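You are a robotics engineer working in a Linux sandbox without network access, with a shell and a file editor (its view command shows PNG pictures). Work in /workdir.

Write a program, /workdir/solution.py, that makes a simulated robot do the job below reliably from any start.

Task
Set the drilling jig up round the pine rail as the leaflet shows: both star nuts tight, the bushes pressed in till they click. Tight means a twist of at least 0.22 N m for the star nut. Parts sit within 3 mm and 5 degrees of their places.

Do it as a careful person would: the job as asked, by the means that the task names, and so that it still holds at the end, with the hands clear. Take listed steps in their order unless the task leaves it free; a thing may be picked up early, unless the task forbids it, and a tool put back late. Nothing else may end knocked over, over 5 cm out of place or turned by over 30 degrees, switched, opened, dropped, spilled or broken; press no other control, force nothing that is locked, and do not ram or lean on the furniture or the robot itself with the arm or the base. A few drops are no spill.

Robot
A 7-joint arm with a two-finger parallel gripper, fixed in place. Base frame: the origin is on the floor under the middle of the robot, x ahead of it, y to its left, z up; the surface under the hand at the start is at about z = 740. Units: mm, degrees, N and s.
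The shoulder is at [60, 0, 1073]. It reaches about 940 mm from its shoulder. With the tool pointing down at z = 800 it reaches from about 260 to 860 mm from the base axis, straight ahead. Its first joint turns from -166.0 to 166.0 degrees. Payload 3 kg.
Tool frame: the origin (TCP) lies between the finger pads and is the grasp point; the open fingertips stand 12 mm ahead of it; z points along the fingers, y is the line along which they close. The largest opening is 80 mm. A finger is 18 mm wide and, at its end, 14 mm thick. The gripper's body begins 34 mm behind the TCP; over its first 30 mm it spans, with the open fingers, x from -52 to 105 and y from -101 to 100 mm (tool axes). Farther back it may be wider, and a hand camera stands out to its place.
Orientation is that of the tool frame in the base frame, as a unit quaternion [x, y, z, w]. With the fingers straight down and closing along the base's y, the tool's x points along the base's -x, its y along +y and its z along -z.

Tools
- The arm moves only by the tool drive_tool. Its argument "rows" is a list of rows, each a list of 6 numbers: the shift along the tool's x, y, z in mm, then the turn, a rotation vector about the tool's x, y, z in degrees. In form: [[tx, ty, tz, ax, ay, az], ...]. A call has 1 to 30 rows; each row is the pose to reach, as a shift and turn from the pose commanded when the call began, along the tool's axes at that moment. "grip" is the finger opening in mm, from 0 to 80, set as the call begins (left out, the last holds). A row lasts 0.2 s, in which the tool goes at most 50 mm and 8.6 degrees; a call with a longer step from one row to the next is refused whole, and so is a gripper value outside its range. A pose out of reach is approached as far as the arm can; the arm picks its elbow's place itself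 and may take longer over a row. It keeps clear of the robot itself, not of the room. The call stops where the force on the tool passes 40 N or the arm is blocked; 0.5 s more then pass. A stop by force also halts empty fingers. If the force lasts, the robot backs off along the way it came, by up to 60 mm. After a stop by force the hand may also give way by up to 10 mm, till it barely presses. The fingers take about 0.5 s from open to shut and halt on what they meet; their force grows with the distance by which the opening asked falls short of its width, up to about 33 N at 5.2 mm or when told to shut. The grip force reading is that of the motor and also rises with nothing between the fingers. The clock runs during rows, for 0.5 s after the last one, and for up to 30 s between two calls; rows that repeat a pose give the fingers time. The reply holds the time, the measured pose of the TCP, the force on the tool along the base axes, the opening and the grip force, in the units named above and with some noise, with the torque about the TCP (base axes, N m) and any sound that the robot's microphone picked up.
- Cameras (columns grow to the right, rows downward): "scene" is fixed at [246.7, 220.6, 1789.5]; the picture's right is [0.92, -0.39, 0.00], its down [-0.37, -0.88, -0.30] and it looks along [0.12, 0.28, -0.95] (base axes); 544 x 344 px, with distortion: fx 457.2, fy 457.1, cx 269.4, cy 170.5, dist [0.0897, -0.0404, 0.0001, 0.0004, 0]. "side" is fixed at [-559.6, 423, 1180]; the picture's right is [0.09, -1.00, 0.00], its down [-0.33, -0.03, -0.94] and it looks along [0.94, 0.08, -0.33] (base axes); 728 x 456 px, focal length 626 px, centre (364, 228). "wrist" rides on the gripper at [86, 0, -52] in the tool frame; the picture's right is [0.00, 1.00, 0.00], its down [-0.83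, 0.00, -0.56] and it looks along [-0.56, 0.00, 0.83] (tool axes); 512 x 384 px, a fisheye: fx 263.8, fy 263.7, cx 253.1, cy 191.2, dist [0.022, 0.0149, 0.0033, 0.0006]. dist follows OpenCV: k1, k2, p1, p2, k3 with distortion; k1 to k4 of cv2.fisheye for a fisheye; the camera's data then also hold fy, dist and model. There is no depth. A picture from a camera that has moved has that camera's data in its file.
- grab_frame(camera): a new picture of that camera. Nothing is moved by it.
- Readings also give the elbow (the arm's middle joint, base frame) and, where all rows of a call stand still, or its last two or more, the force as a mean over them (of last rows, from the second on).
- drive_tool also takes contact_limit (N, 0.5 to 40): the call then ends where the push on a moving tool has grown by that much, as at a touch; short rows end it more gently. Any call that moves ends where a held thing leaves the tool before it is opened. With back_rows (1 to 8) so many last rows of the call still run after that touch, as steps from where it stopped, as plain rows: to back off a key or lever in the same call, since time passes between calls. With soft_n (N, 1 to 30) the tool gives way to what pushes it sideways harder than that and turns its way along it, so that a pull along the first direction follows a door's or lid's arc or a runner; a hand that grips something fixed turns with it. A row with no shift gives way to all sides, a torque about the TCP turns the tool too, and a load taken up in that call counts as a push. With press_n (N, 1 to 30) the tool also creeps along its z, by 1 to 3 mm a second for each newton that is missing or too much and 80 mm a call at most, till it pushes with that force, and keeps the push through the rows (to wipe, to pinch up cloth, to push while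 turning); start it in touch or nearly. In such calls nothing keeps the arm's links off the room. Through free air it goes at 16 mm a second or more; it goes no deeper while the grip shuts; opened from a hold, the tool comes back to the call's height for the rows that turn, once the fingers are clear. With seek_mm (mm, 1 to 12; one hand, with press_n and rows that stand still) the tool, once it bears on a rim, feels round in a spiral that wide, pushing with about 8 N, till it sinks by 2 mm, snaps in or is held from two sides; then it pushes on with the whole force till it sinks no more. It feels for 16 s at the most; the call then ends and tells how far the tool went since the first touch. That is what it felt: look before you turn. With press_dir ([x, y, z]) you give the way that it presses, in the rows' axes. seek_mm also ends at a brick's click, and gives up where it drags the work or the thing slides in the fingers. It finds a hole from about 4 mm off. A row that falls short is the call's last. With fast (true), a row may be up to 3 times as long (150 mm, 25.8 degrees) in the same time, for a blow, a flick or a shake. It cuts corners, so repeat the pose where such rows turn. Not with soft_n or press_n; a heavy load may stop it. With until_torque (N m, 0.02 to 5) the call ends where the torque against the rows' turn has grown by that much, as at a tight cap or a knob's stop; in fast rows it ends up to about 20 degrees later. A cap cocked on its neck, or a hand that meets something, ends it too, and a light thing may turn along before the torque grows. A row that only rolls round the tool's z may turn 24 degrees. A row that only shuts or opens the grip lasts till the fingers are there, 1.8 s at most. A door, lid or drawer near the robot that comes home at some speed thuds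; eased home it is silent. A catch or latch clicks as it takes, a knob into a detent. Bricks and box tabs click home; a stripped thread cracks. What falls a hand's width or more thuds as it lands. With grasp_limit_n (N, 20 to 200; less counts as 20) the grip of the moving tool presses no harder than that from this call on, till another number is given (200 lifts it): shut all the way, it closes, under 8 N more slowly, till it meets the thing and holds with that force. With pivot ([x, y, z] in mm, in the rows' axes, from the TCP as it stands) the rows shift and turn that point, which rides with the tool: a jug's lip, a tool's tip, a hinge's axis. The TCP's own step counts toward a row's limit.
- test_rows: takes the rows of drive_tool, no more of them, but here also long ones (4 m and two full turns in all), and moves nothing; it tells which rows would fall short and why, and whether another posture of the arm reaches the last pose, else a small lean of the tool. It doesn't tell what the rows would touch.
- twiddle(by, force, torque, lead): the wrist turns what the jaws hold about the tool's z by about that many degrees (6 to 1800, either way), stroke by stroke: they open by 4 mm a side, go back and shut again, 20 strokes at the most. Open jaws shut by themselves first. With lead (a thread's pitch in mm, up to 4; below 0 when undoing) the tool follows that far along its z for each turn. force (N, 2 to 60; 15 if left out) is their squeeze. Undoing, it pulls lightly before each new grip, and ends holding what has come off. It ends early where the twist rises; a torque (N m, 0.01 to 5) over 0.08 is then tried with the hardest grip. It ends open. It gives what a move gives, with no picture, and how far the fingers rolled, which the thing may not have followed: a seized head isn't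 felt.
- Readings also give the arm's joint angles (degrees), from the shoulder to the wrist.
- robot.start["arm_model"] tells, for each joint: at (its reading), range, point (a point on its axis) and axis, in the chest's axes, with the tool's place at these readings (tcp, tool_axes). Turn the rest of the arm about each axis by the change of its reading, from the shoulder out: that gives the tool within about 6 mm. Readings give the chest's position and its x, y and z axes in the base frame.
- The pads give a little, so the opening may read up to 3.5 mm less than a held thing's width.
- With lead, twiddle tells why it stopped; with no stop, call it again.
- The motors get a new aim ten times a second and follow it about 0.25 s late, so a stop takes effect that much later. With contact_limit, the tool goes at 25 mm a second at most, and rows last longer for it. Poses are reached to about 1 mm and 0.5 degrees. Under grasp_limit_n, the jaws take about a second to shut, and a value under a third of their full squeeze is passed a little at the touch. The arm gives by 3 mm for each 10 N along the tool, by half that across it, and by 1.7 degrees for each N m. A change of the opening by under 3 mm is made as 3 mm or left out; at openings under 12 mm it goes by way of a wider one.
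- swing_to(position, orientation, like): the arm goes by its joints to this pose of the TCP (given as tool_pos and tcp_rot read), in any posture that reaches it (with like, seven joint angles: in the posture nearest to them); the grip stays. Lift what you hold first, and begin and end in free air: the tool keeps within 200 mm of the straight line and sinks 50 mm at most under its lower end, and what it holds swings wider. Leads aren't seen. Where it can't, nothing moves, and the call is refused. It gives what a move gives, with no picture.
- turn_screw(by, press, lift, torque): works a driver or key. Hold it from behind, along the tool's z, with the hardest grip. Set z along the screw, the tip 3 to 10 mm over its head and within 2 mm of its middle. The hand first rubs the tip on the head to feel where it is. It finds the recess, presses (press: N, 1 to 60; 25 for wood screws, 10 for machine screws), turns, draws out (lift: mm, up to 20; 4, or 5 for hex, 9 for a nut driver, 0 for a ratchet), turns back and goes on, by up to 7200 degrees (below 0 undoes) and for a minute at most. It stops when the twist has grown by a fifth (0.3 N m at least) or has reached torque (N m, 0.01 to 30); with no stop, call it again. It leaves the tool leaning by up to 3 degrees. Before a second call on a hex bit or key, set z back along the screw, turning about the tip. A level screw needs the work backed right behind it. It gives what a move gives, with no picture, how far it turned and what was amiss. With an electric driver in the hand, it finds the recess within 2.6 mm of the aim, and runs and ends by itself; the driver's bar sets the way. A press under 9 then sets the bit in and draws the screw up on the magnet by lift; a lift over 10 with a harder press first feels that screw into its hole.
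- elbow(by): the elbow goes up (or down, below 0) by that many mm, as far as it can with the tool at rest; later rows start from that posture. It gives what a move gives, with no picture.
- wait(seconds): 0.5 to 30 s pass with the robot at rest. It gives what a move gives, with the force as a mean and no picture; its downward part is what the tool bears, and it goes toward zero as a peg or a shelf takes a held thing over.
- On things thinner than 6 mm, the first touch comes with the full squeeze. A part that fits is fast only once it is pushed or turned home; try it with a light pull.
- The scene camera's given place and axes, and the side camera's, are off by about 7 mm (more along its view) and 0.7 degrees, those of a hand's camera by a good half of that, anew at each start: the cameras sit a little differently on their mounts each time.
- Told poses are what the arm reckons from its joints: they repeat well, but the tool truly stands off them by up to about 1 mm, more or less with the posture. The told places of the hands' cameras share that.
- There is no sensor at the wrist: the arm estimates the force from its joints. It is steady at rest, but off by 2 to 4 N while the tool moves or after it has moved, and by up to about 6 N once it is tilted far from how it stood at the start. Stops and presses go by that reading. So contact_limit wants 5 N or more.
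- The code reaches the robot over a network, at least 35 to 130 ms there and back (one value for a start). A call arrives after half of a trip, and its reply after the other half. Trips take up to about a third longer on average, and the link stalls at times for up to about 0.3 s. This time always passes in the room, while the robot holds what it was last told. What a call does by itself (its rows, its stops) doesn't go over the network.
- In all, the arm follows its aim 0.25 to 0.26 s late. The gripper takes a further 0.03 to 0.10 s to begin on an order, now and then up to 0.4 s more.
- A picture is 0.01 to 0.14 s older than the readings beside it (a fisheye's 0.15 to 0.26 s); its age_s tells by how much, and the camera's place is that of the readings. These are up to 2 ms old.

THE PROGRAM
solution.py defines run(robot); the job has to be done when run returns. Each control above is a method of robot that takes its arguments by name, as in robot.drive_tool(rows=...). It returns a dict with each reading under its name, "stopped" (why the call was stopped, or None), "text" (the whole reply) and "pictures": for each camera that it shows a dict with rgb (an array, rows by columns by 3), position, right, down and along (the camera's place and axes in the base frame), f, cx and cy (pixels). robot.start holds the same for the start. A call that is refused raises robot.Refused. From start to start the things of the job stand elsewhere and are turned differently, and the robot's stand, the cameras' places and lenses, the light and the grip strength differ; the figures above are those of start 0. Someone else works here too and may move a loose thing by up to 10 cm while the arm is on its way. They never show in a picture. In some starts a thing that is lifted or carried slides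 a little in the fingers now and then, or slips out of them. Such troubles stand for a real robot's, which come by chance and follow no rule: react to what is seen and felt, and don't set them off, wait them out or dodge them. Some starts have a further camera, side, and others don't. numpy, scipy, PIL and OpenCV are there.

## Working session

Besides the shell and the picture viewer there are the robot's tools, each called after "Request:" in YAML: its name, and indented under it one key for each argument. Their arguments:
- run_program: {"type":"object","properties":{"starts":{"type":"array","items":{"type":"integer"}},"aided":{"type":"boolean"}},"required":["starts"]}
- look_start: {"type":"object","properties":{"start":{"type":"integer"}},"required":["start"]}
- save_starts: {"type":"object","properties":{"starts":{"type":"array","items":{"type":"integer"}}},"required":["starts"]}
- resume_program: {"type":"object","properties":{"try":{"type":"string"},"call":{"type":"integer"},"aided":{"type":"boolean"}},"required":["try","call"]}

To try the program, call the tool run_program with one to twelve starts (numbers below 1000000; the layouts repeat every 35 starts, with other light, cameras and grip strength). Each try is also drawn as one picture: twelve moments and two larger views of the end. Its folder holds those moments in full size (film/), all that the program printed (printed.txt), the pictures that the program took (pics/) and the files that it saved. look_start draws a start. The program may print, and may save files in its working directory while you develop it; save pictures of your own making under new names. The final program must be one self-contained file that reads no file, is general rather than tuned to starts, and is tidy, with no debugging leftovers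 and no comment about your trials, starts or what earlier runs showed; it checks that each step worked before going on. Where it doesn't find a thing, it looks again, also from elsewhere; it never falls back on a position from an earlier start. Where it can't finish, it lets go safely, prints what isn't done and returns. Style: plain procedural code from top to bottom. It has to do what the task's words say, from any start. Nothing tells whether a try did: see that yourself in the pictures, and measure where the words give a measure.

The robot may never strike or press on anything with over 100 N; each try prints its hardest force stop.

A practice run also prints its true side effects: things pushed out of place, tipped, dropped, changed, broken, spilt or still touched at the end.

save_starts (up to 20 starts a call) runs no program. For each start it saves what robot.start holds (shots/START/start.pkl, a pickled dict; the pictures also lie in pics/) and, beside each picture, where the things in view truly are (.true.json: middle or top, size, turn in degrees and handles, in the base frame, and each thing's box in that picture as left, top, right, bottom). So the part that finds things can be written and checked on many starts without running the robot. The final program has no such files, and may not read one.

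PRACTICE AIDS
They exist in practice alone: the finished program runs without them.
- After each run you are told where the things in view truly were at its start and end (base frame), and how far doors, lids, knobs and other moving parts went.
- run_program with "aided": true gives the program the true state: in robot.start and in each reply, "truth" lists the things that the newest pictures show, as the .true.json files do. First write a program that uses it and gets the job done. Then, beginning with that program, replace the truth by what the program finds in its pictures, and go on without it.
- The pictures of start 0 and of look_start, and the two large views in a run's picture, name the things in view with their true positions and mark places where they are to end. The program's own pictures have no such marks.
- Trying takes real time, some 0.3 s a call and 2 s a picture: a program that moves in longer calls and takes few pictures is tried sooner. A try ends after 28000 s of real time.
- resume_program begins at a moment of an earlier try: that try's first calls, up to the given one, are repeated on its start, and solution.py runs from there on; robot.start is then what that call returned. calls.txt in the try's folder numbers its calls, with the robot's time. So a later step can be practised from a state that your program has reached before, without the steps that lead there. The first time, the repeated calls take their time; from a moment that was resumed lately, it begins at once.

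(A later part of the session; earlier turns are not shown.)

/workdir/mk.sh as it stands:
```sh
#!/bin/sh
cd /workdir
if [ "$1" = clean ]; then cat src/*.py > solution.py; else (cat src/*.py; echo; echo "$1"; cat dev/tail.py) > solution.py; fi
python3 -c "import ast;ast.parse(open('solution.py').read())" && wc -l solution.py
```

```bash
cd /workdir && cat src/g_survey.py src/h_plan.py
```

```text
# ---------------------------------------------------------------- finding the jig, the leaflet and the parts

SURVEY = [(-290, -200), (-290, 30), (0, 30), (280, 30), (280, -200), (0, -200)]
CLOSE_UPS = [((0, -120, 180), 90, 0), ((-110, 0, 180), 10, 0), ((0, -20, 210), 90, -28),
             ((110, 0, 180), 170, 0), ((30, 110, 180), 250, 0)]
FINGER_PADS = [slab(0, s * 44.9, 18, 9, -5.8, 8.8) for s in SIDES]  # as they show at the widest opening
WORK_HALF_LENGTH = 510.0  # the jig's parts are laid out within this distance of its middle


def camera_stance(world, place, heading, lean):
    """The stance that puts the camera at a place."""
    stance = np.array([0, 0, 0, heading, lean, 0.0])
    stance[:3] = place - carry(hand_pose(stance), world['mount'][:3, 3])
    return stance


def look_from(world, place, heading, leans):
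    """A view from high up, looking as steeply down as the arm can."""
    stances = [camera_stance(world, place, heading, lean) for lean in leans]
    glide(world, [next((stance for stance in stances if posture(world, stance) is not None), stances[-1])], grip=80)
    tidy_elbow(world)
    return look(world)


def find_base(world):
    """Looks round the table for the jig's base, first where the room's camera aims, and reckons from it."""
    scene = carry(world['origin'], [world['robot'].start['pictures']['scene'][key] for key in ('position', 'along')])
    aim = on_level(scene[0], scene[0] + scene[1] - world['origin'][:3, 3], 0)
    first = float(np.clip(azimuth(world, aim), -100, 100))
    for direction in [d for d in first + np.array([0, -25, 25, 60, 100, -60, -100, -140, 140]) if abs(d) < 150]:
        ahead = bearing(world['chest'][:3, 0])
        now = wrap(azimuth(world, here(world)) - ahead)
        arc = np.radians(ahead + np.linspace(now, direction, 2 + int(abs(direction - now) / 40))[1:])
        glide(world, [np.r_[world['shoulder'][:2] + 430 * np.array([np.cos(a), np.sin(a)]), 340, np.degrees(a), -15, 0]
                      for a in arc], grip=80)
        tidy_elbow(world)
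        rebase(world, pose((*world['shoulder'][:2], 0), (0, 0, ahead + direction - 90)) @ pose((0, 580, 0)))
        view = look(world)
        colours, shown = from_above(world, view, log_colours(view))
        world['table'] = np.median(colours[shown & np.all(np.abs(GROUND) < (330, 200), axis=2)], axis=0)
        grey, shown = from_above(world, view, colour_masks(world, view)['grey'], DECK)
        score, frame = best_rectangle(shown * (2.0 * grey - 1), 300, 130, range(-88, 90, 3))
        if score > 0.65:
            rebase(world, frame)
            return True
    return False


def place_camera(world, fingers):
    """Finds where the camera sits on the hand, from where the open fingers show."""
    fits = []
    for start in itertools.product(range(-15, 16, 3), repeat=3):
        sight = (fingers, FINGER_PADS, lambda numbers: pose(-numbers - start), [])
        numbers, share = fit_edges(world, [sight], [4, 4, 4], [4, 3, 2])
        fits.append((share, numbers + start))
    world['mount'] = pose(best_of(fits)) @ world['mount']


def calibrate(world, far, near):
    """Fits the base's pose and the camera's mount to views from all round. Tells how well they then agree."""
    image = np.median([view['image'] for view in far + near], axis=0).astype(np.float32)
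    fingers = dict(far[0], image=image, tool=np.eye(4), grain=0.08 * np.median(image))
    place_camera(world, fingers)

    def remount(numbers):
        return inverse(pose(numbers[:3], numbers[3:6]))

    def base_from(tool):
        return lambda numbers: tool @ remount(numbers) @ inverse(tool) @ pose(numbers[6:9], (0, 0, numbers[9]))
    for views, shape, play, reaches in ((far, BASE[:1], (0.01, 0.01), [14, 10, 7, 5, 3]),
                                        (far + near, BASE[:1], (0.1, 0.5), [12, 8, 5, 3, 2]),
                                        (near, BASE, (3, 0.5), [3, 3, 2, 2, 2, 2])):
        sights = [(view, shape, base_from(view['tool']), hand_cover(view)) for view in views]
        sights += [(fingers, FINGER_PADS, remount, [])] * 8 * (shape is BASE)
        spread = np.r_[np.repeat(play, 3), 8, 8, 3, 2]
        numbers, _ = fit_edges(world, sights, spread, reaches, 2 if shape is BASE else 4)
        world['mount'] = inverse(remount(numbers)) @ world['mount']
        rebase(world, pose(numbers[6:9], (0, 0, numbers[9])), far + near)
    return fit_edges(world, [(view, BASE, lambda _: np.eye(4), hand_cover(view)) for view in near], [1], [2])[1]


def table_edge(profile, steps):
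    """The first place, going out along a profile of tints, where the table gives way to the floor."""
    profile = median_filter(np.maximum(profile, -0.005), 41, mode='nearest')
    rise = profile[4:] - profile[:-4]
    found = np.nonzero((rise > 0.025) & (np.abs(steps[2:-2]) > 200))[0]
    return steps[2 + found[0] + rise[found[0]:found[0] + 5].argmax()] if len(found) else steps[-1]


def chart_table(world, views):
    """Takes the table's colour, and maps its top, where that is bare, and where the jig's parts may lie."""
    x, y = GROUND[..., 0], GROUND[..., 1]
    around = (np.abs(x) < 400) & (np.abs(y + 50) < 220) & ((np.abs(x) > 200) | (y < -100))
    layers = [from_above(world, view, log_colours(view)) for view in views]
    world['table'] = np.median(np.vstack([colours[shown & around] for colours, shown in layers]), axis=0)
    tint = np.min([np.where(shown, (colours - world['table']) @ COOL, 1) for colours, shown in layers], axis=0)
    across = np.median(tint[(y[:, 0] > -280) & (y[:, 0] < -80)], axis=0)
    along = np.median(tint[:, np.abs(x[0]) < 400], axis=1)
    left, right = (table_edge(across[s * x[0] > 0][::s], x[0][s * x[0] > 0][::s]) for s in SIDES)
    front = table_edge(along[y[:, 0] < 0][::-1], y[:, 0][y[:, 0] < 0][::-1])
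    world['top'] = ((x > left + 8) & (x < right - 8) & (y > front + 8)).astype(np.uint8)
    bare = np.zeros_like(world['top'])
    for view in views:
        mask, shown = from_above(world, view, cv2.erode(colour_masks(world, view)['table'], disc(1)))
        bare |= mask & shown
    world['bare'] = cv2.morphologyEx(bare, cv2.MORPH_CLOSE, disc(1))
    world['ours'] = world['top'] & ((np.abs(x) < WORK_HALF_LENGTH) | (cv2.erode(world['bare'], disc(5)) > 0))


def find_leaflet(world, views):
    """The leaflet's pose, from the table that it hides and the edges of its paper."""
    behind = world['top'] * (GROUND[..., 1] > 160) * (GROUND[..., 1] < 400)
    foot = best_rectangle((1 - 2.0 * world['bare']) * behind, LEAFLET_WIDTH, 80, range(-24, 25, 2))[1]
    papers = []
    for view in views:
        cool = np.clip((log_colours(view) - world['table']) @ COOL, -0.01, 0.08)
        papers.append(dict(view, image=np.dstack([600 * cool] * 3).astype(np.float32), grain=3))
    fits = []
    for aside in (0, -24, 24):
        def placing(numbers):
            turned = foot @ pose((aside + numbers[0], numbers[1] - 38, 0), (0, 0, numbers[2]))
            return turned @ pose(turn=(-LEAFLET_LEAN, 0, 0))
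        sights = [(view, LEAFLET_FACE, placing, hand_cover(view)) for view in papers]
        numbers, share = fit_edges(world, sights, [15, 8, 3], [12, 8, 5, 3, 2, 2], 5)
        fits.append((share, placing(numbers)))
    return best_of(fits)


def survey(world):
    """Views of the whole table round the jig."""
    glide(world, [np.r_[here(world)[:2], max(here(world)[2], 250), here(world)[3:]]])
    return [look_from(world, (x, y, 330), 90, (-22, -12, 0, 10)) for x, y in SURVEY]


def take_stock(world):
    """Measures the jig, the camera's mount, the leaflet and the loose parts. Tells whether that worked."""
    world['mount'] = world['told_mount']
    if not find_base(world):
        return False
    far = survey(world)
    near = [look_from(world, place, heading, (lean, 0)) for place, heading, lean in CLOSE_UPS]
    if calibrate(world, far, near) < 0.75:
        return False
    chart_table(world, far)
    world['fixed'] = [(BASE[:1], np.eye(4), 'deck'), (BASE[1:] + TABS, np.eye(4), 'grey'),
                      (RACKS, np.eye(4), 'table'), (LEAFLET, find_leaflet(world, far), 'print')]
    for view in far + near:
        take_in(world, view)
    return True


# ---------------------------------------------------------------- planning the hand's way

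HOUSING = [slab(0, 0, 48, 202, -66, -44), slab(0, 0, 70, 206, -130, -62), slab(-32, 0, 44, 38, -75, -35),
           slab(58, 0, 80, 38, -85, -48), slab(92, 0, 30, 38, -95, -58)]
LEANS = (0, 10, -10, 20, -20, 30, -30, 35, -38, -45)
ASKEWS = (0, 2, -2, 4, -4, 7, -7, 12, -12, 18, -18, 24, -24, 31, -31, 38, -38)  # rolls of the hand against a part
INWARD = (180, 210, 150, 240, 120, 270, 90, 315, 45, 0)  # turns from the arm's direction, the nearest to it first
TOPPLE = 33.0  # put down with this roll, a long part that stands on its edge lies over
HOVER = 60.0
EASY_REACH = 745.0  # within this distance of the shoulder the fingers can point straight down
RAIL_GRIP = 31.0  # the rail is held this far from its middle, so that the fingers pass between the stops
# Where along their length parts can be gripped. They are fitted with the first of these grips.
GRIP_PLACES = {'rail': (RAIL_GRIP, 0, -30, 60, -60), 'plate': (0, 30, -30, 60, -60), 'pad': (0, 7, -7)}


def hand_points(opening):
    """Points all over the hand, in the tool's frame."""
    clouds = []
    for piece in finger_shape(opening) + HOUSING:
        low, high = np.r_[piece['at'] - piece['half'], piece['low']], np.r_[piece['at'] + piece['half'], piece['high']]
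        step = 4.5 if piece['high'] > -30 else 8
        grid = np.stack(np.meshgrid(*[np.linspace(a, b, 2 + int((b - a) / step)) for a, b in zip(low, high)]), -1)
        clouds.append(grid[np.any((grid == low) | (grid == high), axis=-1)])
    return np.vstack(clouds)


def clearance(heights, points):
    return clearances(heights, points).min()


def reachable(world, stance, heights):
    """Whether the arm reaches a stance with its wrist clear of everything."""
    angles = posture(world, stance)
    if angles is None:
        return False
    _, joints, axes = arm_chain(world, angles)
    spine = joints[5] + np.outer(np.linspace(-50, 110, 5), axes[5])
    belly = np.array([(0, 0, -58), (40, 0, -42), (-40, 0, -42), (0, 40, -42), (0, -40, -42)])
    return clearance(heights, (spine[:, None] + belly).reshape(-1, 3)) > 3


def unexplained(world, heights):
    """A map of where the table has not been seen bare, though nothing is known to stand there."""
    return (cv2.erode(1 - world['bare'], disc(2)) > 0) & (cv2.dilate(heights, disc(12))[::CELL, ::CELL] == 0)


def holds(thing):
    """The ways to close the fingers on a part: heading, roll, width, grasp point, its slack, and if it fits so."""
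    kind, frame = thing['kind'], thing['pose']
    part, upright = PARTS[kind], frame[2, 2] > 0.97
    point = carry(frame, (0, 0, part['hold'] if upright else part['waist']))
    if not upright:
        point[2] = max(point[2], lowest(kind, frame) + 15)
    if kind in ROUND and abs(frame[2, 2]) > 0.97:
        for heading in bearing(frame[:3, 0]) + np.arange(0, 360, 60 if kind == 'nut' else 15):
            yield heading, 0, SIZE[kind][1], point, 5, upright
        return
    across = unit(np.cross(frame[:3, 2], (0, 0, 1))) if kind in ROUND else frame[:3, 0]
    askews = (0,) if kind in ROUND or (upright and kind == 'pad') else ASKEWS[:7] if upright else ASKEWS
    for k, closing in enumerate((across, np.cross(frame[:3, 2], across), frame[:3, 2])):
        if SIZE[kind][k] > 60 or (kind in ROUND and k == 1):
            continue
        centred = point + closing * (closing @ (place_of(thing) - point))
        for side, askew in itertools.product(SIDES, askews):
            heading, roll = bearing(side * closing) - 90, side * elevation(closing) + askew
            if abs(roll) > 27:
                continue
            if upright:
                slack = 2.1 if kind in ('pad', 'plate') else 4.5
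            elif kind in LONG:
                dip = SIZE[kind][k] * abs(np.sin(np.radians(askew))) - SIZE[kind][3 - k] * np.cos(np.radians(askew))
                slack = 7 - dip / 2 - (centred[2] - place_of(thing)[2])
            else:
                top = point[2] + 5 if kind in ROUND and k == 0 else carry(frame, POINTS[kind])[:, 2].max()
                slack = max(top - centred[2] + 2, 2.1)
            back = -pose(turn=(0, 0, heading))[:3, 0]
            back = unit(frame[:3, 0] * (frame[:3, 0] @ back)) if kind in LONG else back
            shifts = GRIP_PLACES.get(kind, (0, 3, -3, 6, -6))
            for shift in shifts:
                direct = upright and k == 1 and shift == shifts[0]
                yield heading, roll, SIZE[kind][k], centred + shift * back, slack, direct


def righting(kind, held):
    """The lean of the hand at which a held part stands the right way up, as far as a lean can do that."""
    up = held[:3, 2]
    lean = np.degrees(np.arctan2(-up[0], -up[2]))
    return lean if kind in HEADED else wrap(lean, 180)


def rest_lean(kind, held, lean):
    """The lean to put a held part down with, and how many more regrasps it will need after that."""
    wanted = righting(kind, held)
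    best = np.clip(wanted, min(LEANS), max(LEANS) - 3)
    if abs(held[1, 2]) < 0.5 and abs(wanted - best) < 20:
        return best, 0
    if abs(held[1, 2]) < 0.5 and abs(wrap(wanted - lean)) > 135:
        best = max((min(LEANS), max(LEANS) - 3), key=lambda end: abs(end - lean))
        return (best, 1) if abs(best - lean) > 65 else (lean, 2)
    return np.clip(lean, min(LEANS), max(LEANS) - 3), 1


def grasp_cost(world, kind, frame, stance, direct):
    """How unhandy a grasp is: leaning, askew, off the middle, far round, or calling for further grasps."""
    held, lean = inverse(hand_pose(stance)) @ frame, stance[4]
    askew = 0 if kind in ROUND else np.degrees(np.arccos(min(1, np.abs(held[1, :3]).max())))
    cost = (0.8 * abs(lean) * (frame[2, 2] > 0.97) + 9 * askew
            + 0.3 * np.linalg.norm(stance[:2] - middle(kind, frame)[:2])
            + 0.05 * abs(twist(world, stance) - 30) + 0.1 * min(abs(wrap(stance[3] - here(world)[3])), 30))
    if direct:
        return cost
    put, regrasps = rest_lean(kind, held, lean)
    return cost + 100 + 80 * regrasps + (0.5 * abs(lean) if regrasps else abs(righting(kind, held) - put))


def plan_grasp(world, thing):
    """The handiest grasp of a part that the arm reaches and that touches nothing else."""
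    kind = thing['kind']
    heights = relief(solids(world))
    others = relief(solids(world, thing))
    charts = {margin: np.maximum(heights, cv2.dilate(others, disc(margin))) for margin in (2, 7)}
    unknown = unexplained(world, heights)
    poses = [thing['pose']]
    if kind in ROUND and kind not in HEADED and thing['pose'][2, 2] < 0.97:
        poses.append(nudged(kind, thing['pose'], 0, 180 * thing['pose'][:3, 0]))
    options = []
    for frame, lean in itertools.product(poses, LEANS):
        for heading, roll, width, point, slack, direct in holds(dict(thing, pose=frame)):
            stance, direct = np.r_[point, heading, lean, roll], direct and lean == 0
            cost = grasp_cost(world, kind, frame, stance, direct)
            options += [{'cost': cost + 3 * abs(18 - spare), 'stance': stance, 'pose': frame, 'margin': margin,
                         'opening': min(80, round(width + spare)), 'width': width, 'slack': slack, 'direct': direct}
                        for margin, spare in ((7, 18), (2, 10), (2, 7), (2, 35))]
    hands = {opening: hand_points(opening) for opening in {option['opening'] for option in options}}
    best, leaning = None, kind not in ROUND and np.abs(thing['pose'][2, :3]).max() < 0.97
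    for option in sorted(options, key=lambda option: option['cost']):
        if best and option['cost'] > best['cost']:
            break
        points = carry(hand_pose(option['stance']), hands[option['opening']])
        rise = max(0.0, 1 - clearance(charts[option['margin']], points))
        short = max(0.0, rise - option['slack'])
        option['cost'] += 4 * rise + 40 * short + 150 * read_map(unknown, points, CELL).mean()
        option['stance'] = raised(option['stance'], rise)
        if short <= 4 * leaning and (not best or option['cost'] < best['cost']) \
                and clearance(others, carry(hand_pose(option['stance']), hands[round(option['width'] + 7)])) > 0 \
                and reachable(world, option['stance'], charts[7]):
            best = option
    return best


def on_edge(held):
    """Whether a long part is held by its faces, so that it has to be laid over when it is put down."""
    return held['kind'] in LONG and abs(held['pose'][1, 2]) > 0.7


def rest_stances(world, lean):
    """The stances that put the held part down on bare table within easy reach, the handiest first."""
    kind, held = world['held']['kind'], world['held']['pose']
    heights = cv2.dilate(relief(solids(world)), disc(10))
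    crowded = cv2.dilate(heights[::CELL, ::CELL], disc(6)) > 0
    free = (cv2.erode(world['bare'] & world['top'], disc(9), borderValue=0) > 0) & ~crowded
    hand = hand_points(world['opening'] + 16)
    spots = GROUND[::5, ::5][free[::5, ::5] & (radius(world, GROUND[::5, ::5]) < EASY_REACH)]
    costs = np.abs(radius(world, spots) - 660) + 0.4 * np.linalg.norm(spots - here(world)[:2], axis=1)
    costs += 0.5 * np.maximum(spots[:, 1] - 100, 0) + np.maximum(np.abs(spots[:, 0]) - 360, 0)
    roll = TOPPLE * on_edge(world['held'])
    turns = (90, 60, 120, -90) if abs(held[1, 2]) > 0.7 else (0, 180, 30, -30, 150, 60, -60, 90, -90)
    for (least, most), turn in itertools.product(((0, 250), (250, np.inf)), turns):
        taken = []
        for place in [spots[k] for k in np.argsort(costs) if least <= costs[k] < most]:
            stance = np.r_[place, 0, azimuth(world, place) + turn, lean, roll]
            part, points = carry(hand_pose(stance) @ held, POINTS[kind]), carry(hand_pose(stance), hand)
            stance[2] = max(-part[:, 2].min(), 1 - points[:, 2].min())
            if all(np.linalg.norm(place - other) > 70 for other in taken) and read_map(free, part, CELL).all() \
                    and clearance(heights, points + (0, 0, stance[2])) > 0.5 and reachable(world, stance, heights):
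                taken.append(place)
                yield stance


def plan_rest(world, lean):
    """A stance that puts the held part down where the next grasp of it will do the most good, or None."""
    held, options = world['held'], []
    for stance in itertools.islice(rest_stances(world, lean), 12):
        frame = hand_pose(stance) @ held['pose']
        thing = {'kind': held['kind'], 'pose': pose((0, 0, -lowest(held['kind'], frame))) @ frame}
        grasp = plan_grasp(dict(world, loose=world['loose'] + [thing]), thing)
        if grasp and grasp['cost'] < (40 if abs(frame[2, 2]) > 0.9 else 175):
            return stance
        options.append((-grasp['cost'] if grasp else -np.inf, stance))
    return best_of(options)


def push_stances(thing, direction, way, walls):
    """The stances with the shut fingertips low behind a part, from which they can push it along a way."""
    outline, hand = carry(thing['pose'], POINTS[thing['kind']]), hand_points(0)
    ahead, aside = pose(turn=(0, 0, direction))[:2, :2].T
    rear = outline[:, :2] @ ahead
    end = outline[rear < rear.min() + 0.25 * np.ptp(rear)].mean(0)
    for lean, turn, off in itertools.product((0, 15, -15), (90, -90, 0, 180), (0, 2.5, -2.5, 5, -5, 8, -8)):
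        stance = np.r_[0, 0, 0, direction + turn, lean, 0.0]
        points = carry(hand_pose(stance), hand)
        fingers = points[points[:, 2] < points[:, 2].min() + np.ptp(outline[:, 2])]
        stance[:2] = ((rear.min() - 5 - (fingers[:, :2] @ ahead).max()) * ahead
                      + (end[:2] @ aside + off - (fingers[:, :2] @ aside).mean()) * aside)
        stance[2] = 3 - clearance(walls, (points + stance[:3] + way).reshape(-1, 3))
        if stance[2] + fingers[:, 2].min() < end[2] + 2:
            yield raised(stance, max(0, end[2] - 8 - stance[2] - fingers[:, 2].min()))


def drag_stances(thing, outward, way, walls):
    """The stances with the shut fingertips on top of a part, from which they can drag it along a way."""
    top, hand = np.r_[place_of(thing)[:2], carry(thing['pose'], POINTS[thing['kind']])[:, 2].max()], hand_points(0)
    for lean, turn in itertools.product((0, 10, 20, 30, 38), (0, 25, -25, 55, -55, 90, -90)):
        stance = np.r_[0, 0, 0, outward + turn, lean, 0.0]
        points = carry(hand_pose(stance), hand)
        stance[:3] = top - points[points[:, 2] < points[:, 2].min() + 0.5].mean(0)
        if clearance(walls, (points + stance[:3] + way).reshape(-1, 3)) > 3:
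            yield stance


def plan_slide(world, thing):
    """How the shut fingertips can slide a part to where it can be gripped: stance, shift, and whether they push."""
    heights, others = relief(solids(world)), relief(solids(world, thing))
    walls, bumps = cv2.dilate(others, disc(3)), others * (others == heights)
    unsafe = unexplained(world, heights) | (world['top'] == 0)
    outline = carry(thing['pose'], POINTS[thing['kind']] * (0.9, 0.9, 1))
    outward = azimuth(world, place_of(thing))
    lengthwise = [bearing(thing['pose'][:3, 0]) + turn for turn in (0, 180)] * (thing['kind'] in LONG) + [180, 0]
    near = list(itertools.product((45, 75, 110), lengthwise + [outward + turn for turn in INWARD]))
    far = list(itertools.product((150, 190, 230), lengthwise))
    drags = []
    for distance, direction in far + near if thing['kind'] in LONG and by_jig(thing, 20) else near + far:
        shift = distance * pose(turn=(0, 0, direction))[:3, 0]
        way = np.linspace(0, 1, 2 + distance // 10)[:, None, None] * shift
        swept = (outline + way[1:]).reshape(-1, 3)
        moved = dict(thing, pose=pose(shift) @ thing['pose'])
        after = dict(world, loose=[moved if other is thing else other for other in world['loose']])
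        if clearance(bumps, swept) < min(0, outline[:, 2].min()) - 1.5 or read_map(unsafe, swept, CELL).mean() > 0.02 \
                or plan_grasp(after, moved) is None:
            continue
        for pushing, stances in ((True, push_stances(thing, direction, way, walls)),
                                 (False, [] if drags else drag_stances(thing, outward, way, walls))):
            for stance in stances:
                if reachable(world, stance, walls) and reachable(world, stance + np.r_[shift, 0, 0, 0], walls):
                    if pushing:
                        return stance, shift, True
                    drags.append((stance, shift, False))
                    break
    return drags[0] if drags else None


def travel(world, goal, grip=None):
    """Takes the hand, and what it holds, over all that stands in the way to a stance."""
    start = here(world)
    heights = cv2.dilate(relief(solids(world)), disc(12))
    points = hand_points(max(world['opening'], grip or 0))[::2]
    if world['held']:
        points = np.vstack([points, carry(world['held']['pose'], POINTS[world['held']['kind']])])
    routes = []
    for level in (0, 100, 120, 150, 190, 240, 300):
        ends = [raised(stance, max(0, level - stance[2])) for stance in (start, goal)]
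        between = np.r_[(start[:2] + goal[:2]) * (0.35, 0) + (0, -60), max(ends[0][2], ends[1][2]), 120, 0, 0]
        routes += [(level, ends), (level + 75, [ends[0], between, ends[1]])]
    for _, route in sorted(routes, key=lambda item: item[0]):
        rows = [row for a, b in zip(route, route[1:]) for row in leg(world, a, b, 15)]
        if all(clearance(heights, carry(hand_pose(row), points)) > 12 for row in rows) \
                and all(reachable(world, row, heights) for row in rows[3:-2:5]):
            break
    route = [stance for stance, last in zip(route + [goal], [start] + route) if np.abs(stance - last).max() > 0.5]
    arrived = glide(world, route or [goal], **({} if grip is None else {'grip': grip}))
    if not world['reading']['stopped']:
        tidy_elbow(world)
        arrived = arrived or glide(world, [goal])
    return arrived
```

```bash
cd /workdir && cat src/i_work.py; cat dev/tail.py
```

```text
# ---------------------------------------------------------------- handling the parts

# What is fitted, in the leaflet's order: the part, its seat and the heading of the hand there.
STEPS = ([('pad', (s * PAD_X, 0, DECK), 90) for s in SIDES]
         + [('stop', (x, y, DECK), 90) for x, y in STOP_PLACES]
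         + [('sleeve', (s * STUD_X, 0, DECK), 90) for s in SIDES]
         + [('rail', (0, 0, 28), 180), ('plate', (0, 0, 48), 180)]
         + [('nut', (s * STUD_X, 0, 58), 90) for s in SIDES]
         + [('bush', (s * BUSH_X, 0, 49), 90 - s * 90) for s in SIDES])
PROUD = {'nut': 7.5, 'bush': 1.5}  # how far these stand over their seats before they are screwed down or pressed in
LOWEST_BY_STUD = STUD_TOP - 34 + 1.2  # the least height of the tool with its body over a stud
RING = [(0, 0)] + [(reach * np.cos(angle), reach * np.sin(angle))
                   for reach in (1.1, 2.1) for angle in np.radians([45, 225, 135, 315, 90, 270, 0, 180])]
TRIES = {'pad': RING, 'rail': [(0, 0), (1.3, 0), (-1.3, 0), (2.6, 0), (-2.6, 0)]}  # offsets to feel for a seat at


def holding(world):
    """Whether the part is still between the fingers."""
    held = world['held']
    if held and not (abs(world['opening'] - held['width']) < 4.5 and 'left' not in (world['reading']['stopped'] or '')):
        print('The', held['kind'], 'has slipped out of the fingers.')
        world['lost'], world['held'] = here(world)[:2], None
        world['dropped'].add(held['kind'])
        note(world, world['robot'].wait(seconds=2))
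        rise_clear(world)
    return world['held'] is not None


def rise_clear(world, rise=HOVER):
    glide(world, [raised(here(world), rise)], pace=15)


def let_go(world, spare=10, back=0):
    """Opens the fingers, draws them back and takes the hand up. The part then counts as loose where it was left."""
    held, world['held'] = world['held'], None
    thing = {'kind': held['kind'], 'pose': world['tool'] @ held['pose'], 'score': 0.7, 'shown': 1, 'distance': 300}
    opened = [world['tool']] * 3 + [world['tool'] @ pose((0, 0, -step)) for step in range(10, back + 1, 10)]
    drive(world, opened, grip=min(80, world['opening'] + spare))
    rise_clear(world)
    world['loose'].append(thing)
    world['lost'] = place_of(thing)[:2]
    return thing


def measure_hold(world, wide, askew=0.0):
    """Fits the held part's pose in the fingers to a new picture. Tells whether the part was made out."""
    held = world['held']
    kind, view = held['kind'], look(world)
    part, eye = PARTS[kind], camera_of(world, view)[:3, 3]
    box = box_round(world, view, kind, view['tool'] @ held['pose'], 40)
    pixels, points, sight = patch_of(world, view, box, solids(world), blends(part['colour']))
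    blob = (colour_masks(world, view)[part['colour']][pixels] > 0) & (sight > 0)
    centre = middle(kind, held['pose']) * (0, 1, 1)
    covers, starts = hand_cover(view) if wide else covers_of(view, solids(world)), [(0, 0, 0)]
    if wide:
        alongs = range(-12, 13, 4) if kind in LONG else (-5, 0, 5)
        starts = list(itertools.product(alongs, [0], (-8, 0, 8))) + [(0, 4, 0), (0, -4, 0)]
    fits = []
    for spread, (along, deeper, pitch) in [(0.12, (0, 0, 0))] + [(1, start) for start in starts]:
        def placing(numbers):
            shift, turn = numbers[:3] + (along, 0, deeper), numbers[3:] + (0, pitch, 0)
            return view['tool'] @ pose(centre + shift, turn) @ pose(-centre) @ held['pose']
        numbers, share = fit_edges(world, [(view, part['shape'], placing, covers)],
                                   [3, 0.3, 3 * spread, 0.3 + askew, 6 * spread, 0.3 + askew], [8, 8, 5, 3, 2, 2], 1.0)
        filled = overlap(kind, placing(numbers), eye, points, sight * 1e4, blob)[0] * (kind != 'sleeve')
        fits.append((share + 0.8 * filled + 0.06 * (spread < 1), (share, placing(numbers))))
    share, frame = best_of(fits)
    if share > 0.42:
        held['pose'] = inverse(view['tool']) @ frame
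    return share > 0.42


def squared(kind, held):
    """A held part's pose once the flat pads have turned it square to them."""
    closing = held[1, :3] * (np.abs(held[1, :3]) == np.abs(held[1, :3]).max())
    if kind in ROUND and closing[2] == 0:
        closing = held[1, :3] * (1, 1, 0)
    return nudged(kind, held, 0, np.degrees(np.cross(held[:3, :3] @ unit(closing), (0, 1, 0))))


def pick_up(world, thing):
    """Looks at a part from just over it, grips it and lifts it. Returns the grasp, or None."""
    kind, colour, looked = thing['kind'], PARTS[thing['kind']]['colour'], False
    for _ in range(5):
        grasp = plan_grasp(world, thing)
        if grasp is None:
            return None
        stance, hover = grasp['stance'], raised(grasp['stance'], HOVER)
        if looked and gap(world, hand_pose(hover)) < 16:
            break
        travel(world, hover, grasp['opening'])
        view = look(world)
        near = [other for other in take_in(world, view)
                if other['kind'] == kind and np.linalg.norm(place_of(other) - place_of(thing)) < 130]
        if any(other is thing for other in world['loose']) \
                and part_in_sight(world, view, kind, thing['pose'], solids(world, thing), blends(colour)) < 0.7:
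            near.append(thing)
        if not near:
            forget(world, thing)
            world['lost'] = place_of(thing)[:2]
            return None
        thing, looked = min(near, key=lambda other: np.linalg.norm(place_of(other) - place_of(thing))), True
    else:
        return None
    glide(world, [raised(stance, 40)], pace=15, grip=grasp['opening'])
    forget(world, thing)
    world.update(lost=place_of(thing)[:2], recent=[])
    if not glide(world, [stance], pace=5, contact_limit=8) and here(world)[2] > stance[2] + 2:
        rise_clear(world)
        return None
    stand(world, 4, grip=0)
    held = inverse(world['tool']) @ grasp['pose']
    if abs(held[2, 2]) > 0.7 and kind in ROUND:
        held = held @ pose(turn=(0, 0, bearing(inverse(held)[:3, :3] @ (-1, 0, 0))))
    elif grasp['direct'] and held[0, 0] > 0:
        held = held @ pose(turn=(0, 0, 180))
    held[1, 3] -= middle(kind, held)[1]
    world['held'] = {'kind': kind, 'pose': held, 'width': world['opening']}
    if abs(world['opening'] - grasp['width']) > 5:
        forget(world, let_go(world, grasp['opening'] - world['opening'] + 8))
        return None
    measure_hold(world, False, np.linalg.norm(turn_of(inverse(held) @ squared(kind, held))))
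    world['held']['pose'] = squared(kind, world['held']['pose'])
    rise_clear(world, 30)
    return grasp if holding(world) else None


def put_down(world, lean):
    """Puts the held part on bare table, turning it toward upright."""
    kind = world['held']['kind']
    stance = plan_rest(world, rest_lean(kind, world['held']['pose'], lean)[0])
    if stance is None:
        stance = plan_rest(world, lean)
    if stance is None:
        stance = raised(here(world), -lowest(kind, world['tool'] @ world['held']['pose']))
    travel(world, raised(stance, 35))
    if holding(world):
        glide(world, [raised(stance, -0.5)], pace=4, contact_limit=6)
    if holding(world) and on_edge(world['held']):
        forget(world, let_go(world, 16, 50))
    elif world['held']:
        let_go(world, 16)


def seat_stance(world, seat, aside=(0, 0)):
    """The stance that brings the held part on to its seat."""
    kind, place, heading = seat
    frame = pose(np.add(place, (*aside, PROUD.get(kind, 0))), (0, 0, heading))
    return stance_of(frame @ inverse(world['held']['pose']))


def hook_in(world, stance):
    """Dips the rail's far edge in front of the two stops, lays it against them, and swings the near edge in."""
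    edge = pose((0, SIZE['rail'][1] / 2, 28))
    way = [pose((0, aside, rise)) @ edge @ pose(turn=(-roll, 0, 0)) @ inverse(edge) @ hand_pose(stance)
           for aside, rise, roll in ((-3, 21, 10), (-3, 11, 10), (1.3, 11, 10), (2, 10.5, 0), (0, 9, 0))]
    glide(world, [stance_of(tool) for tool in way], pace=4, contact_limit=20)


def insert(world, seat):
    """Takes the held part over its seat and lowers it on to it, feeling for the way in. Tells whether it went in."""
    kind = seat[0]
    above = PARTS[kind]['rise'] + 5
    arrived = travel(world, raised(seat_stance(world, seat), above + 5))
    if not (holding(world) and arrived and measure_hold(world, True)):
        return False
    for aside in TRIES.get(kind, RING[:3]):
        stance = seat_stance(world, seat, np.mean(world['felt'][-3:] or [(0, 0)], axis=0) + aside)
        slid = stance[:3] - seat[1] - (RAIL_GRIP * (kind == 'rail'), 0, PROUD.get(kind, 0) + PARTS[kind]['hold'])
        if abs(stance[4]) > (4 if kind == 'nut' else 12) or abs(slid[2]) > 5 \
                or np.linalg.norm(slid[:2]) > (6 if kind == 'rail' else 12):
            return False
        if not glide(world, [raised(stance, above)], pace=6, contact_limit=15):
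            holding(world)
            return False
        if kind == 'rail':
            hook_in(world, stance)
        end = raised(stance, max(-1.0, LOWEST_BY_STUD - stance[2]) if kind == 'pad' else -1.0)
        glide(world, [end], pace=3, contact_limit=6)
        if holding(world) and kind not in ('pad', 'rail') and here(world)[2] > stance[2] + 1.5:
            stand(world, press_n=10, seek_mm=2.5, press_dir=[float(value) for value in -world['tool'][2, :3]])
        if not holding(world):
            return False
        if here(world)[2] < max(end[2] + 1.2, stance[2] + (2.2 if kind in PROUD else 1.6)):
            if kind != 'rail':
                world['felt'].append(np.clip((here(world) - seat_stance(world, seat))[:2], -2, 2))
            return True
        glide(world, [np.r_[here(world)[:2], stance[2] + above, stance[3:]]], pace=6)
        if not holding(world) or not measure_hold(world, True):
            return False
    return False


def unwind(world):
    """Opens the fingers round a nut and rolls the hand back, by whole lobes, to the middle of its range."""
    roll = -60 * round((world['reading']['joint angles'][6] + 30) / 60)
    stand(world, 2, grip=56)
    drive(world, [world['tool'] @ pose(turn=(0, 0, roll * k / 15)) for k in range(1, 16)])
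    tidy_elbow(world)


def tighten(world, seat):
    """Spins a nut down its stud, then turns it on till the twist is well over what the leaflet asks."""
    robot, level = world['robot'], seat[1][2] + PARTS['nut']['hold']
    stand(world, 3, grip=46)
    glide(world, [np.r_[seat[1][:2], level + PROUD['nut'] - 3, here(world)[3], 0, 0]], pace=4)
    for _ in range(7):
        if not note(world, robot.twiddle(by=1800, torque=0.3, lead=1.25))['stopped']:
            tidy_elbow(world)
            continue
        unwind(world)
        heading = min(here(world)[3] + np.arange(0, 360, 60), key=lambda heading: abs(wrap(heading - seat[2] - 30)))
        glide(world, [np.r_[seat[1][:2], level, heading, 0, 0]])
        width = stand(world, 4, grip=0)['gripper_width']
        twists, forced = [], False
        while width > 30 and len(twists) < 50 and not forced and not (len(twists) > 11 and np.mean(twists[-8:]) > 0.4):
            reply = note(world, robot.drive_tool(rows=[[0, 0, 0, 0, 0, 1.0]] * 2))
            twists.append(reply['torque'][2])
            forced = len(twists) > 8 and reply['gripper_width'] > width + 0.7
        stand(world, 3, grip=56)
        if width < 30 or (len(twists) < 50 and np.mean(twists[-8:]) > 0.25):
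            return width > 30
    unwind(world)
    return False


def unscrew(world, nut):
    """Turns a nut that did not come down tight back off its thread. Returns its pose on top of the stud."""
    stance = np.r_[carry(nut, (0, 0, PARTS['nut']['hold'])), 90, 0, 0]
    travel(world, raised(stance, HOVER), 56)
    glide(world, [stance], pace=5, contact_limit=8)
    for _ in range(3):
        if note(world, world['robot'].twiddle(by=-1800, torque=1.0, lead=-1.25))['stopped']:
            break
        tidy_elbow(world)
    unwind(world)
    rise_clear(world)
    return pose((0, 0, STUD_TOP - 4 - nut[2, 3])) @ nut


def clicked(world):
    return 'snap' in world['heard'] or 'click' in world['heard']


def press_home(world, seat):
    """Presses a bush in with the shut fingertips. Tells whether it clicked."""
    top = np.r_[np.add(seat[1], (0, 0, SIZE['bush'][2] + 12)), seat[2], 0, 0]
    for _ in range(2):
        if clicked(world):
            break
        glide(world, [raised(top, 20)], pace=15, grip=0)
        glide(world, [raised(top, -3)], pace=3, contact_limit=6)
        pressed = 0.0
        while pressed < 24 and not clicked(world):
            step = 2.0 if world['reading']['ft_force'][2] < 16 else 1.0
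            pressed += step
            if note(world, world['robot'].drive_tool(rows=[[0, 0, step, 0, 0, 0]] * 2))['stopped']:
                break
        glide(world, [raised(top, 40)], pace=10)
    if not clicked(world):
        print('The bush did not click.')
        world['patience'] -= 6
    return clicked(world)


def look_at_seat(world, kind, frame, heading):
    """The pose of the part that stands at a seat or close to it, or None."""
    travel(world, np.r_[frame[:3, 3] + (0, 0, PARTS[kind]['hold'] + HOVER), heading, 0, 0], 70)
    view, known = look(world), solids(dict(world, loose=[]))
    shape, covers = PARTS[kind]['shape'], covers_of(view, known)
    fits = []
    for rise, yaw in itertools.product((0, 4, 8), (0, 20, 40) if kind == 'nut' else (0,)):
        def placing(numbers):
            return nudged(kind, frame, numbers[:3] + (0, 0, rise), numbers[3:] + (0, 0, yaw))
        numbers, share = fit_edges(world, [(view, shape, placing, covers)],
                                   [0.6, 0.6, 3, 1, 1, 10 if kind == 'nut' else 2], [5, 3, 2, 2])
        fits.append((share + 0.05 * (rise == 0), placing(numbers)))
    found = best_of(fits)
    _, pixels, normals, _ = seen_edges(world, view, shape, found, covers, 1.0)
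    slopes = np.dstack(np.gradient(log_colours(view), axis=(1, 0)))
    if len(pixels) < 20 or crispness(slopes, pixels, normals).mean() < (-0.07 if kind == 'sleeve' else 0.45):
        return None
    colour = colour_share(world, view, kind, found, known)
    return found if colour is None or colour > 0.35 else None


def seated(world, seat, proud=0.0):
    """Looks at a seat, from other sides too if need be. Returns the pose of the part there, and whether it is home."""
    kind, place, heading = seat
    frame = pose(np.add(place, (0, 0, proud)), (0, 0, heading))
    sightings = [None]
    for turn in (0, 30, -30):
        found = look_at_seat(world, kind, frame, heading + turn)
        if found is not None:
            sightings.append(found)
            miss = middle(kind, found) - middle(kind, frame)
            if np.linalg.norm(miss[:2]) < 2.4 and abs(miss[2]) < (4 if kind == 'sleeve' else 2.2) \
                    and found[2, 2] > np.cos(np.radians(4)):
                return found, True
    return sightings[-1], False


def search(world, kind):
    """Looks for the parts of a kind: round the place where one was last, over the table, then round the jig."""
    spots = [((x, y, 330), 90, (-22, -12, 0, 10)) for x, y in SURVEY]
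    spots += [(place, heading, (lean, 0)) for place, heading, lean in CLOSE_UPS]
    if 'lost' in world:
        place = world.pop('lost')
        spots[:0] = [(np.r_[place - 80 * pose(turn=(0, 0, heading))[:2, 0], 230], heading, (-15, 0, 15))
                     for heading in (90, 170, 10)]
    for place, heading, leans in spots:
        stances = [camera_stance(world, place, heading, lean) for lean in leans]
        stance = next((stance for stance in stances if reachable(world, stance, relief(solids(world)))), None)
        if stance is not None:
            travel(world, stance, 80)
            take_in(world, look(world))
        sure = [thing for thing in candidates(world, kind) if thing['score'] > 0.8
                and (len(world['recent']) > 2 or not by_jig(thing, 70))]
        if len(sure) >= missing(world, kind):
            return
    world['dropped'].add(kind)


def choose(world, things):
    """Of these loose parts, the one that is easiest to take, or None where none can be taken."""
    plans = [(plan_grasp(world, thing), thing) for thing in things]
    costs = [(plan['cost'] + 0.05 * np.linalg.norm(place_of(thing) - here(world)[:3]), thing)
             for plan, thing in plans if plan]
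    return min(costs, key=lambda item: item[0])[1] if costs else None


def make_room(world, things):
    """Moves aside a loose part that keeps the fingers from one of these. Tells whether there was one."""
    for thing in things:
        near = [other for other in world['loose'] if other is not thing
                and np.linalg.norm(place_of(other) - place_of(thing)) < 130 + SIZE[other['kind']][0] / 2]
        rests = [[part for part in world['loose'] if part is not other] for other in near]
        other = choose(world, [other for other, rest in zip(near, rests) if plan_grasp(dict(world, loose=rest), thing)])
        if other is not None:
            grasp = pick_up(world, other)
            if grasp is not None:
                put_down(world, grasp['stance'][4])
            return True
    return False


def slide_free(world, things):
    """Slides one of these parts, with the fingertips, to where it can be gripped. Tells whether that was tried."""
    for thing in things:
        plan = plan_slide(world, thing)
        if plan is None:
            continue
        travel(world, raised(plan[0], HOVER), 70)
        take_in(world, look(world))
        thing = next((other for other in world['loose'] if same_part(other, thing)), None)
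        plan = thing and plan_slide(world, thing)
        if plan:
            stance, shift, pushing = plan
            world['recent'] = []
            travel(world, raised(stance, 35), 0)
            touched = not glide(world, [raised(stance, 0 if pushing else -7)], pace=3, contact_limit=6)
            if touched != pushing:
                end = np.r_[stance[:2] + shift[:2] + 5 * unit(shift[:2]), here(world)[2] - 2 * touched, stance[3:]]
                glide(world, [end], pace=5, contact_limit=25)
                world['lost'] = place_of(thing)[:2] + shift[:2]
                world['dropped'].add(thing['kind'])
                forget(world, thing)
            rise_clear(world)
        return True
    return False


def fetch(world, kind):
    """Takes up a loose part of a kind, clearing the way to it if need be. Returns the grasp, or None."""
    if len(candidates(world, kind)) < missing(world, kind):
        search(world, kind)
    things = candidates(world, kind)[:missing(world, kind)]
    things = [thing for thing in things if by_jig(thing, -5)] or things
    thing = choose(world, things)
    if thing is not None:
        return pick_up(world, thing)
    if not make_room(world, things) and not slide_free(world, things):
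        world['loose'] = [other for other in world['loose'] if other['kind'] != kind]
        world['patience'] -= 4
    return None


def fit_part(world, seat):
    """Does one step of the leaflet for one seat, trying again after mishaps. Tells whether it is done."""
    kind, world['patience'] = seat[0], 20
    while world['patience'] > 0:
        world['patience'] -= 1
        grasp = fetch(world, kind)
        if grasp is None:
            continue
        world['heard'] = ''
        placed = grasp['direct'] and insert(world, seat)
        if not placed and world['held']:
            put_down(world, grasp['stance'][4])
            continue
        if not placed and np.linalg.norm(world['lost'] - seat[1][:2]) > 45:
            continue
        done = kind != 'nut' or (placed and tighten(world, seat))
        if placed:
            forget(world, let_go(world))
        if kind == 'bush':
            done = seated(world, seat, PROUD[kind])[1] and press_home(world, seat)
        found, home = seated(world, seat)
        if done and home:
            world['fitted'].append({'kind': kind, 'pose': found})
            world['loose'] = [thing for thing in world['loose'] if not same_part(thing, world['fitted'][-1])]
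            world['dropped'].discard(kind)
            world.pop('lost', None)
            return True
        world['dropped'].add(kind)
        if found is not None:
            found = unscrew(world, found) if kind == 'nut' and placed else found
            world['loose'].append({'kind': kind, 'pose': found, 'score': 0.9, 'shown': 1, 'distance': 150})
    return False


def run(robot):
    world = begin(robot)
    left = list(STEPS)
    try:
        if take_stock(world) or take_stock(world):
            while left and fit_part(world, left[0]):
                left.pop(0)
        else:
            print('The jig was not found.')
    except (robot.Refused, ArithmeticError, LookupError, TypeError, ValueError, cv2.error) as trouble:
        print('The work was broken off:', trouble)
    if world['held']:
        put_down(world, here(world)[4])
    glide(world, [raised(here(world), max(0, 220 - here(world)[2]))], grip=80)
    print('Not done: ' + ', '.join(seat[0] for seat in left) + '.' if left else 'The jig is set up.')


# ================= development tail
import pickle, time as _time, traceback as _tb
_run = run
def _show(t): return f"{t['kind']}{place_of(t).round(1).tolist()} up{t['pose'][2,2]:.2f} yaw{bearing(t['pose'][:3,0]):.0f} s{t.get('score',0):.2f}"
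_LOG = []
_OUT = []
def _say(*a):
    _OUT.append(' '.join(str(x) for x in a))
def _wrap(name, after):
    f = globals()[name]
    def g(world, *a, **k):
        pre = dict(held=world['held'] and dict(world['held']))
        r = f(world, *a, **k)
        s = after(world, a, r, pre)
        if s is not None: _say(f"[{len(_LOG)} {world['reading']['time']:.0f}s] {name}:", s)
        return r
    globals()[name] = g
def _r(x, n=1): return np.round(np.array(x, float), n).tolist()
def _hold(w, a, r, pre):
    h0, h1 = pre['held']['pose'], w['held']['pose']; k = w['held']['kind']
    return f"{r} d{_r(middle(k,h1)-middle(k,h0))} turn{_r(turn_of(h1@inverse(h0)))} open {w['opening']}"
_wrap('calibrate', lambda w, a, r, p: f"share {r:.2f} mount {_r(w['mount'][:3,3])} z0 {inverse(w['origin'])[2,3]:.1f}")
_wrap('find_leaflet', lambda w, a, r, p: f"{_r(r[:2,3],0)} {bearing(r[:3,0]):.0f}")
_wrap('take_stock', lambda w, a, r, p: f"{r} " + '; '.join(_show(t) for t in w['loose']))
_wrap('measure_hold', _hold)
_wrap('pick_up', lambda w, a, r, p: _show(a[0]) + (' FAILED' if r is None else f" -> {_r(r['stance'])} direct={r['direct']} m{r['margin']} cost {r['cost']:.0f}"))
_wrap('put_down', lambda w, a, r, p: f"{_r(here(w))}")
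_wrap('insert', lambda w, a, r, p: f"{r} " + (f"off {_r(here(w)-seat_stance(w,a[0]))}" if w['held'] else 'LOST'))
_wrap('tighten', lambda w, a, r, p: f"{r} {_r(here(w))}")
_wrap('make_room', lambda w, a, r, p: f"{r}")
_wrap('slide_free', lambda w, a, r, p: f"{r} {_r(here(w))}")
_wrap('hook_in', lambda w, a, r, p: f"{_r(here(w)-a[0])} F{w['reading']['ft_force']} {w['reading']['stopped']}")
_wrap('press_home', lambda w, a, r, p: f"{r}")
_wrap('search', lambda w, a, r, p: '; '.join(_show(t) for t in w['loose'] if t['kind'] == a[0]))
_wrap('seated', lambda w, a, r, p: f"{a[0][0]} {r[1]} " + ('NONE' if r[0] is None else f"{_r(r[0][:3,3]-a[0][1])} tilt {np.degrees(np.arccos(min(1,r[0][2,2]))):.1f}"))
_wrap('travel', lambda w, a, r, p: None if r else f"SHORT of {_r(a[0])} at {_r(here(w))}")
_INJECT = globals().get('_INJECT', 0)
if _INJECT:
    _insert, _seen = insert, []
    def insert(world, seat):
        rng = world.setdefault('rng', np.random.default_rng(int(abs(world['robot'].start['tool_pos'][1]) * 10) + _INJECT))
        if _seen.count(seat) < globals().get('_TIMES', 1) and seat[0] in _KINDS:
            _seen.append(seat)
            at = np.array([rng.uniform(-140, 140), rng.uniform(-60, 80)]) * ((0.4, 1) if seat[0] in LONG else (1, 1))
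            if globals().get('_GAP'): at = np.array([at[0], rng.uniform(62, 95) if seat[0] not in LONG else rng.uniform(45, 80)])
            travel(world, np.r_[at, rng.uniform(100, 120) + 15 * (seat[0] in HEADED), seat[2] + rng.uniform(-25, 25), 0, 0])
            if globals().get('_ROLL') and seat[0] in LONG and holding(world):
                glide(world, [np.r_[-330, -130, 130, 180, 0, 0], np.r_[-330, -130, 100, 180, 0, _ROLL]])
            if holding(world):
                stand(world, 2, grip=min(80, world['opening'] + 7)); _say(f'[{len(_LOG)}] inject {seat[0]} at {_r(here(world), 0)}')
                holding(world)
            return False
        return _insert(world, seat)
_wrap('unscrew', lambda w, a, r, p: f"{_r(r[:3,3])} {_r(here(w))}")
if globals().get('_UNSCREW'):
    _seated, _once = seated, set()
    def seated(world, seat, proud=0.0):
        r = _seated(world, seat, proud)
        if seat[0] == 'nut' and seat not in _once: _once.add(seat); return r[0], False
        return r
class _Robot:
    def __init__(s, robot): s.r = robot; s.start = robot.start; s.Refused = robot.Refused
    def __getattr__(s, name):
        def call(**k):
            r = getattr(s.r, name)(**k)
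            _LOG.append((name, k, r))
            st = r.get('stopped')
            if (st and 'as much as was asked' not in st and 'twist at' not in st) or r.get('heard'): _say(f"[{len(_LOG)}]   {name} {(st or '')[:90]} {r.get('heard') or ''}")
            return r
        return call
def run(robot):
    t0 = _time.process_time()
    if _INJECT: globals()['_KINDS'] = _GROUPS[int(abs(robot.start['tool_pos'][1]) * 10) % len(_GROUPS)]
    try: _run(_Robot(robot))
    except Exception: _say(_tb.format_exc()); print('CRASH')
    finally:
        if type(robot).__name__ != 'Replay':
            pickle.dump((robot.start, _LOG), open('replay.pkl', 'wb'))
            open('trace.txt', 'w').write('\n'.join(_OUT) + f'\ncpu {_time.process_time()-t0:.0f}\n')
```

```bash
cd /workdir && ./mk.sh
```

```text
1884 solution.py
```

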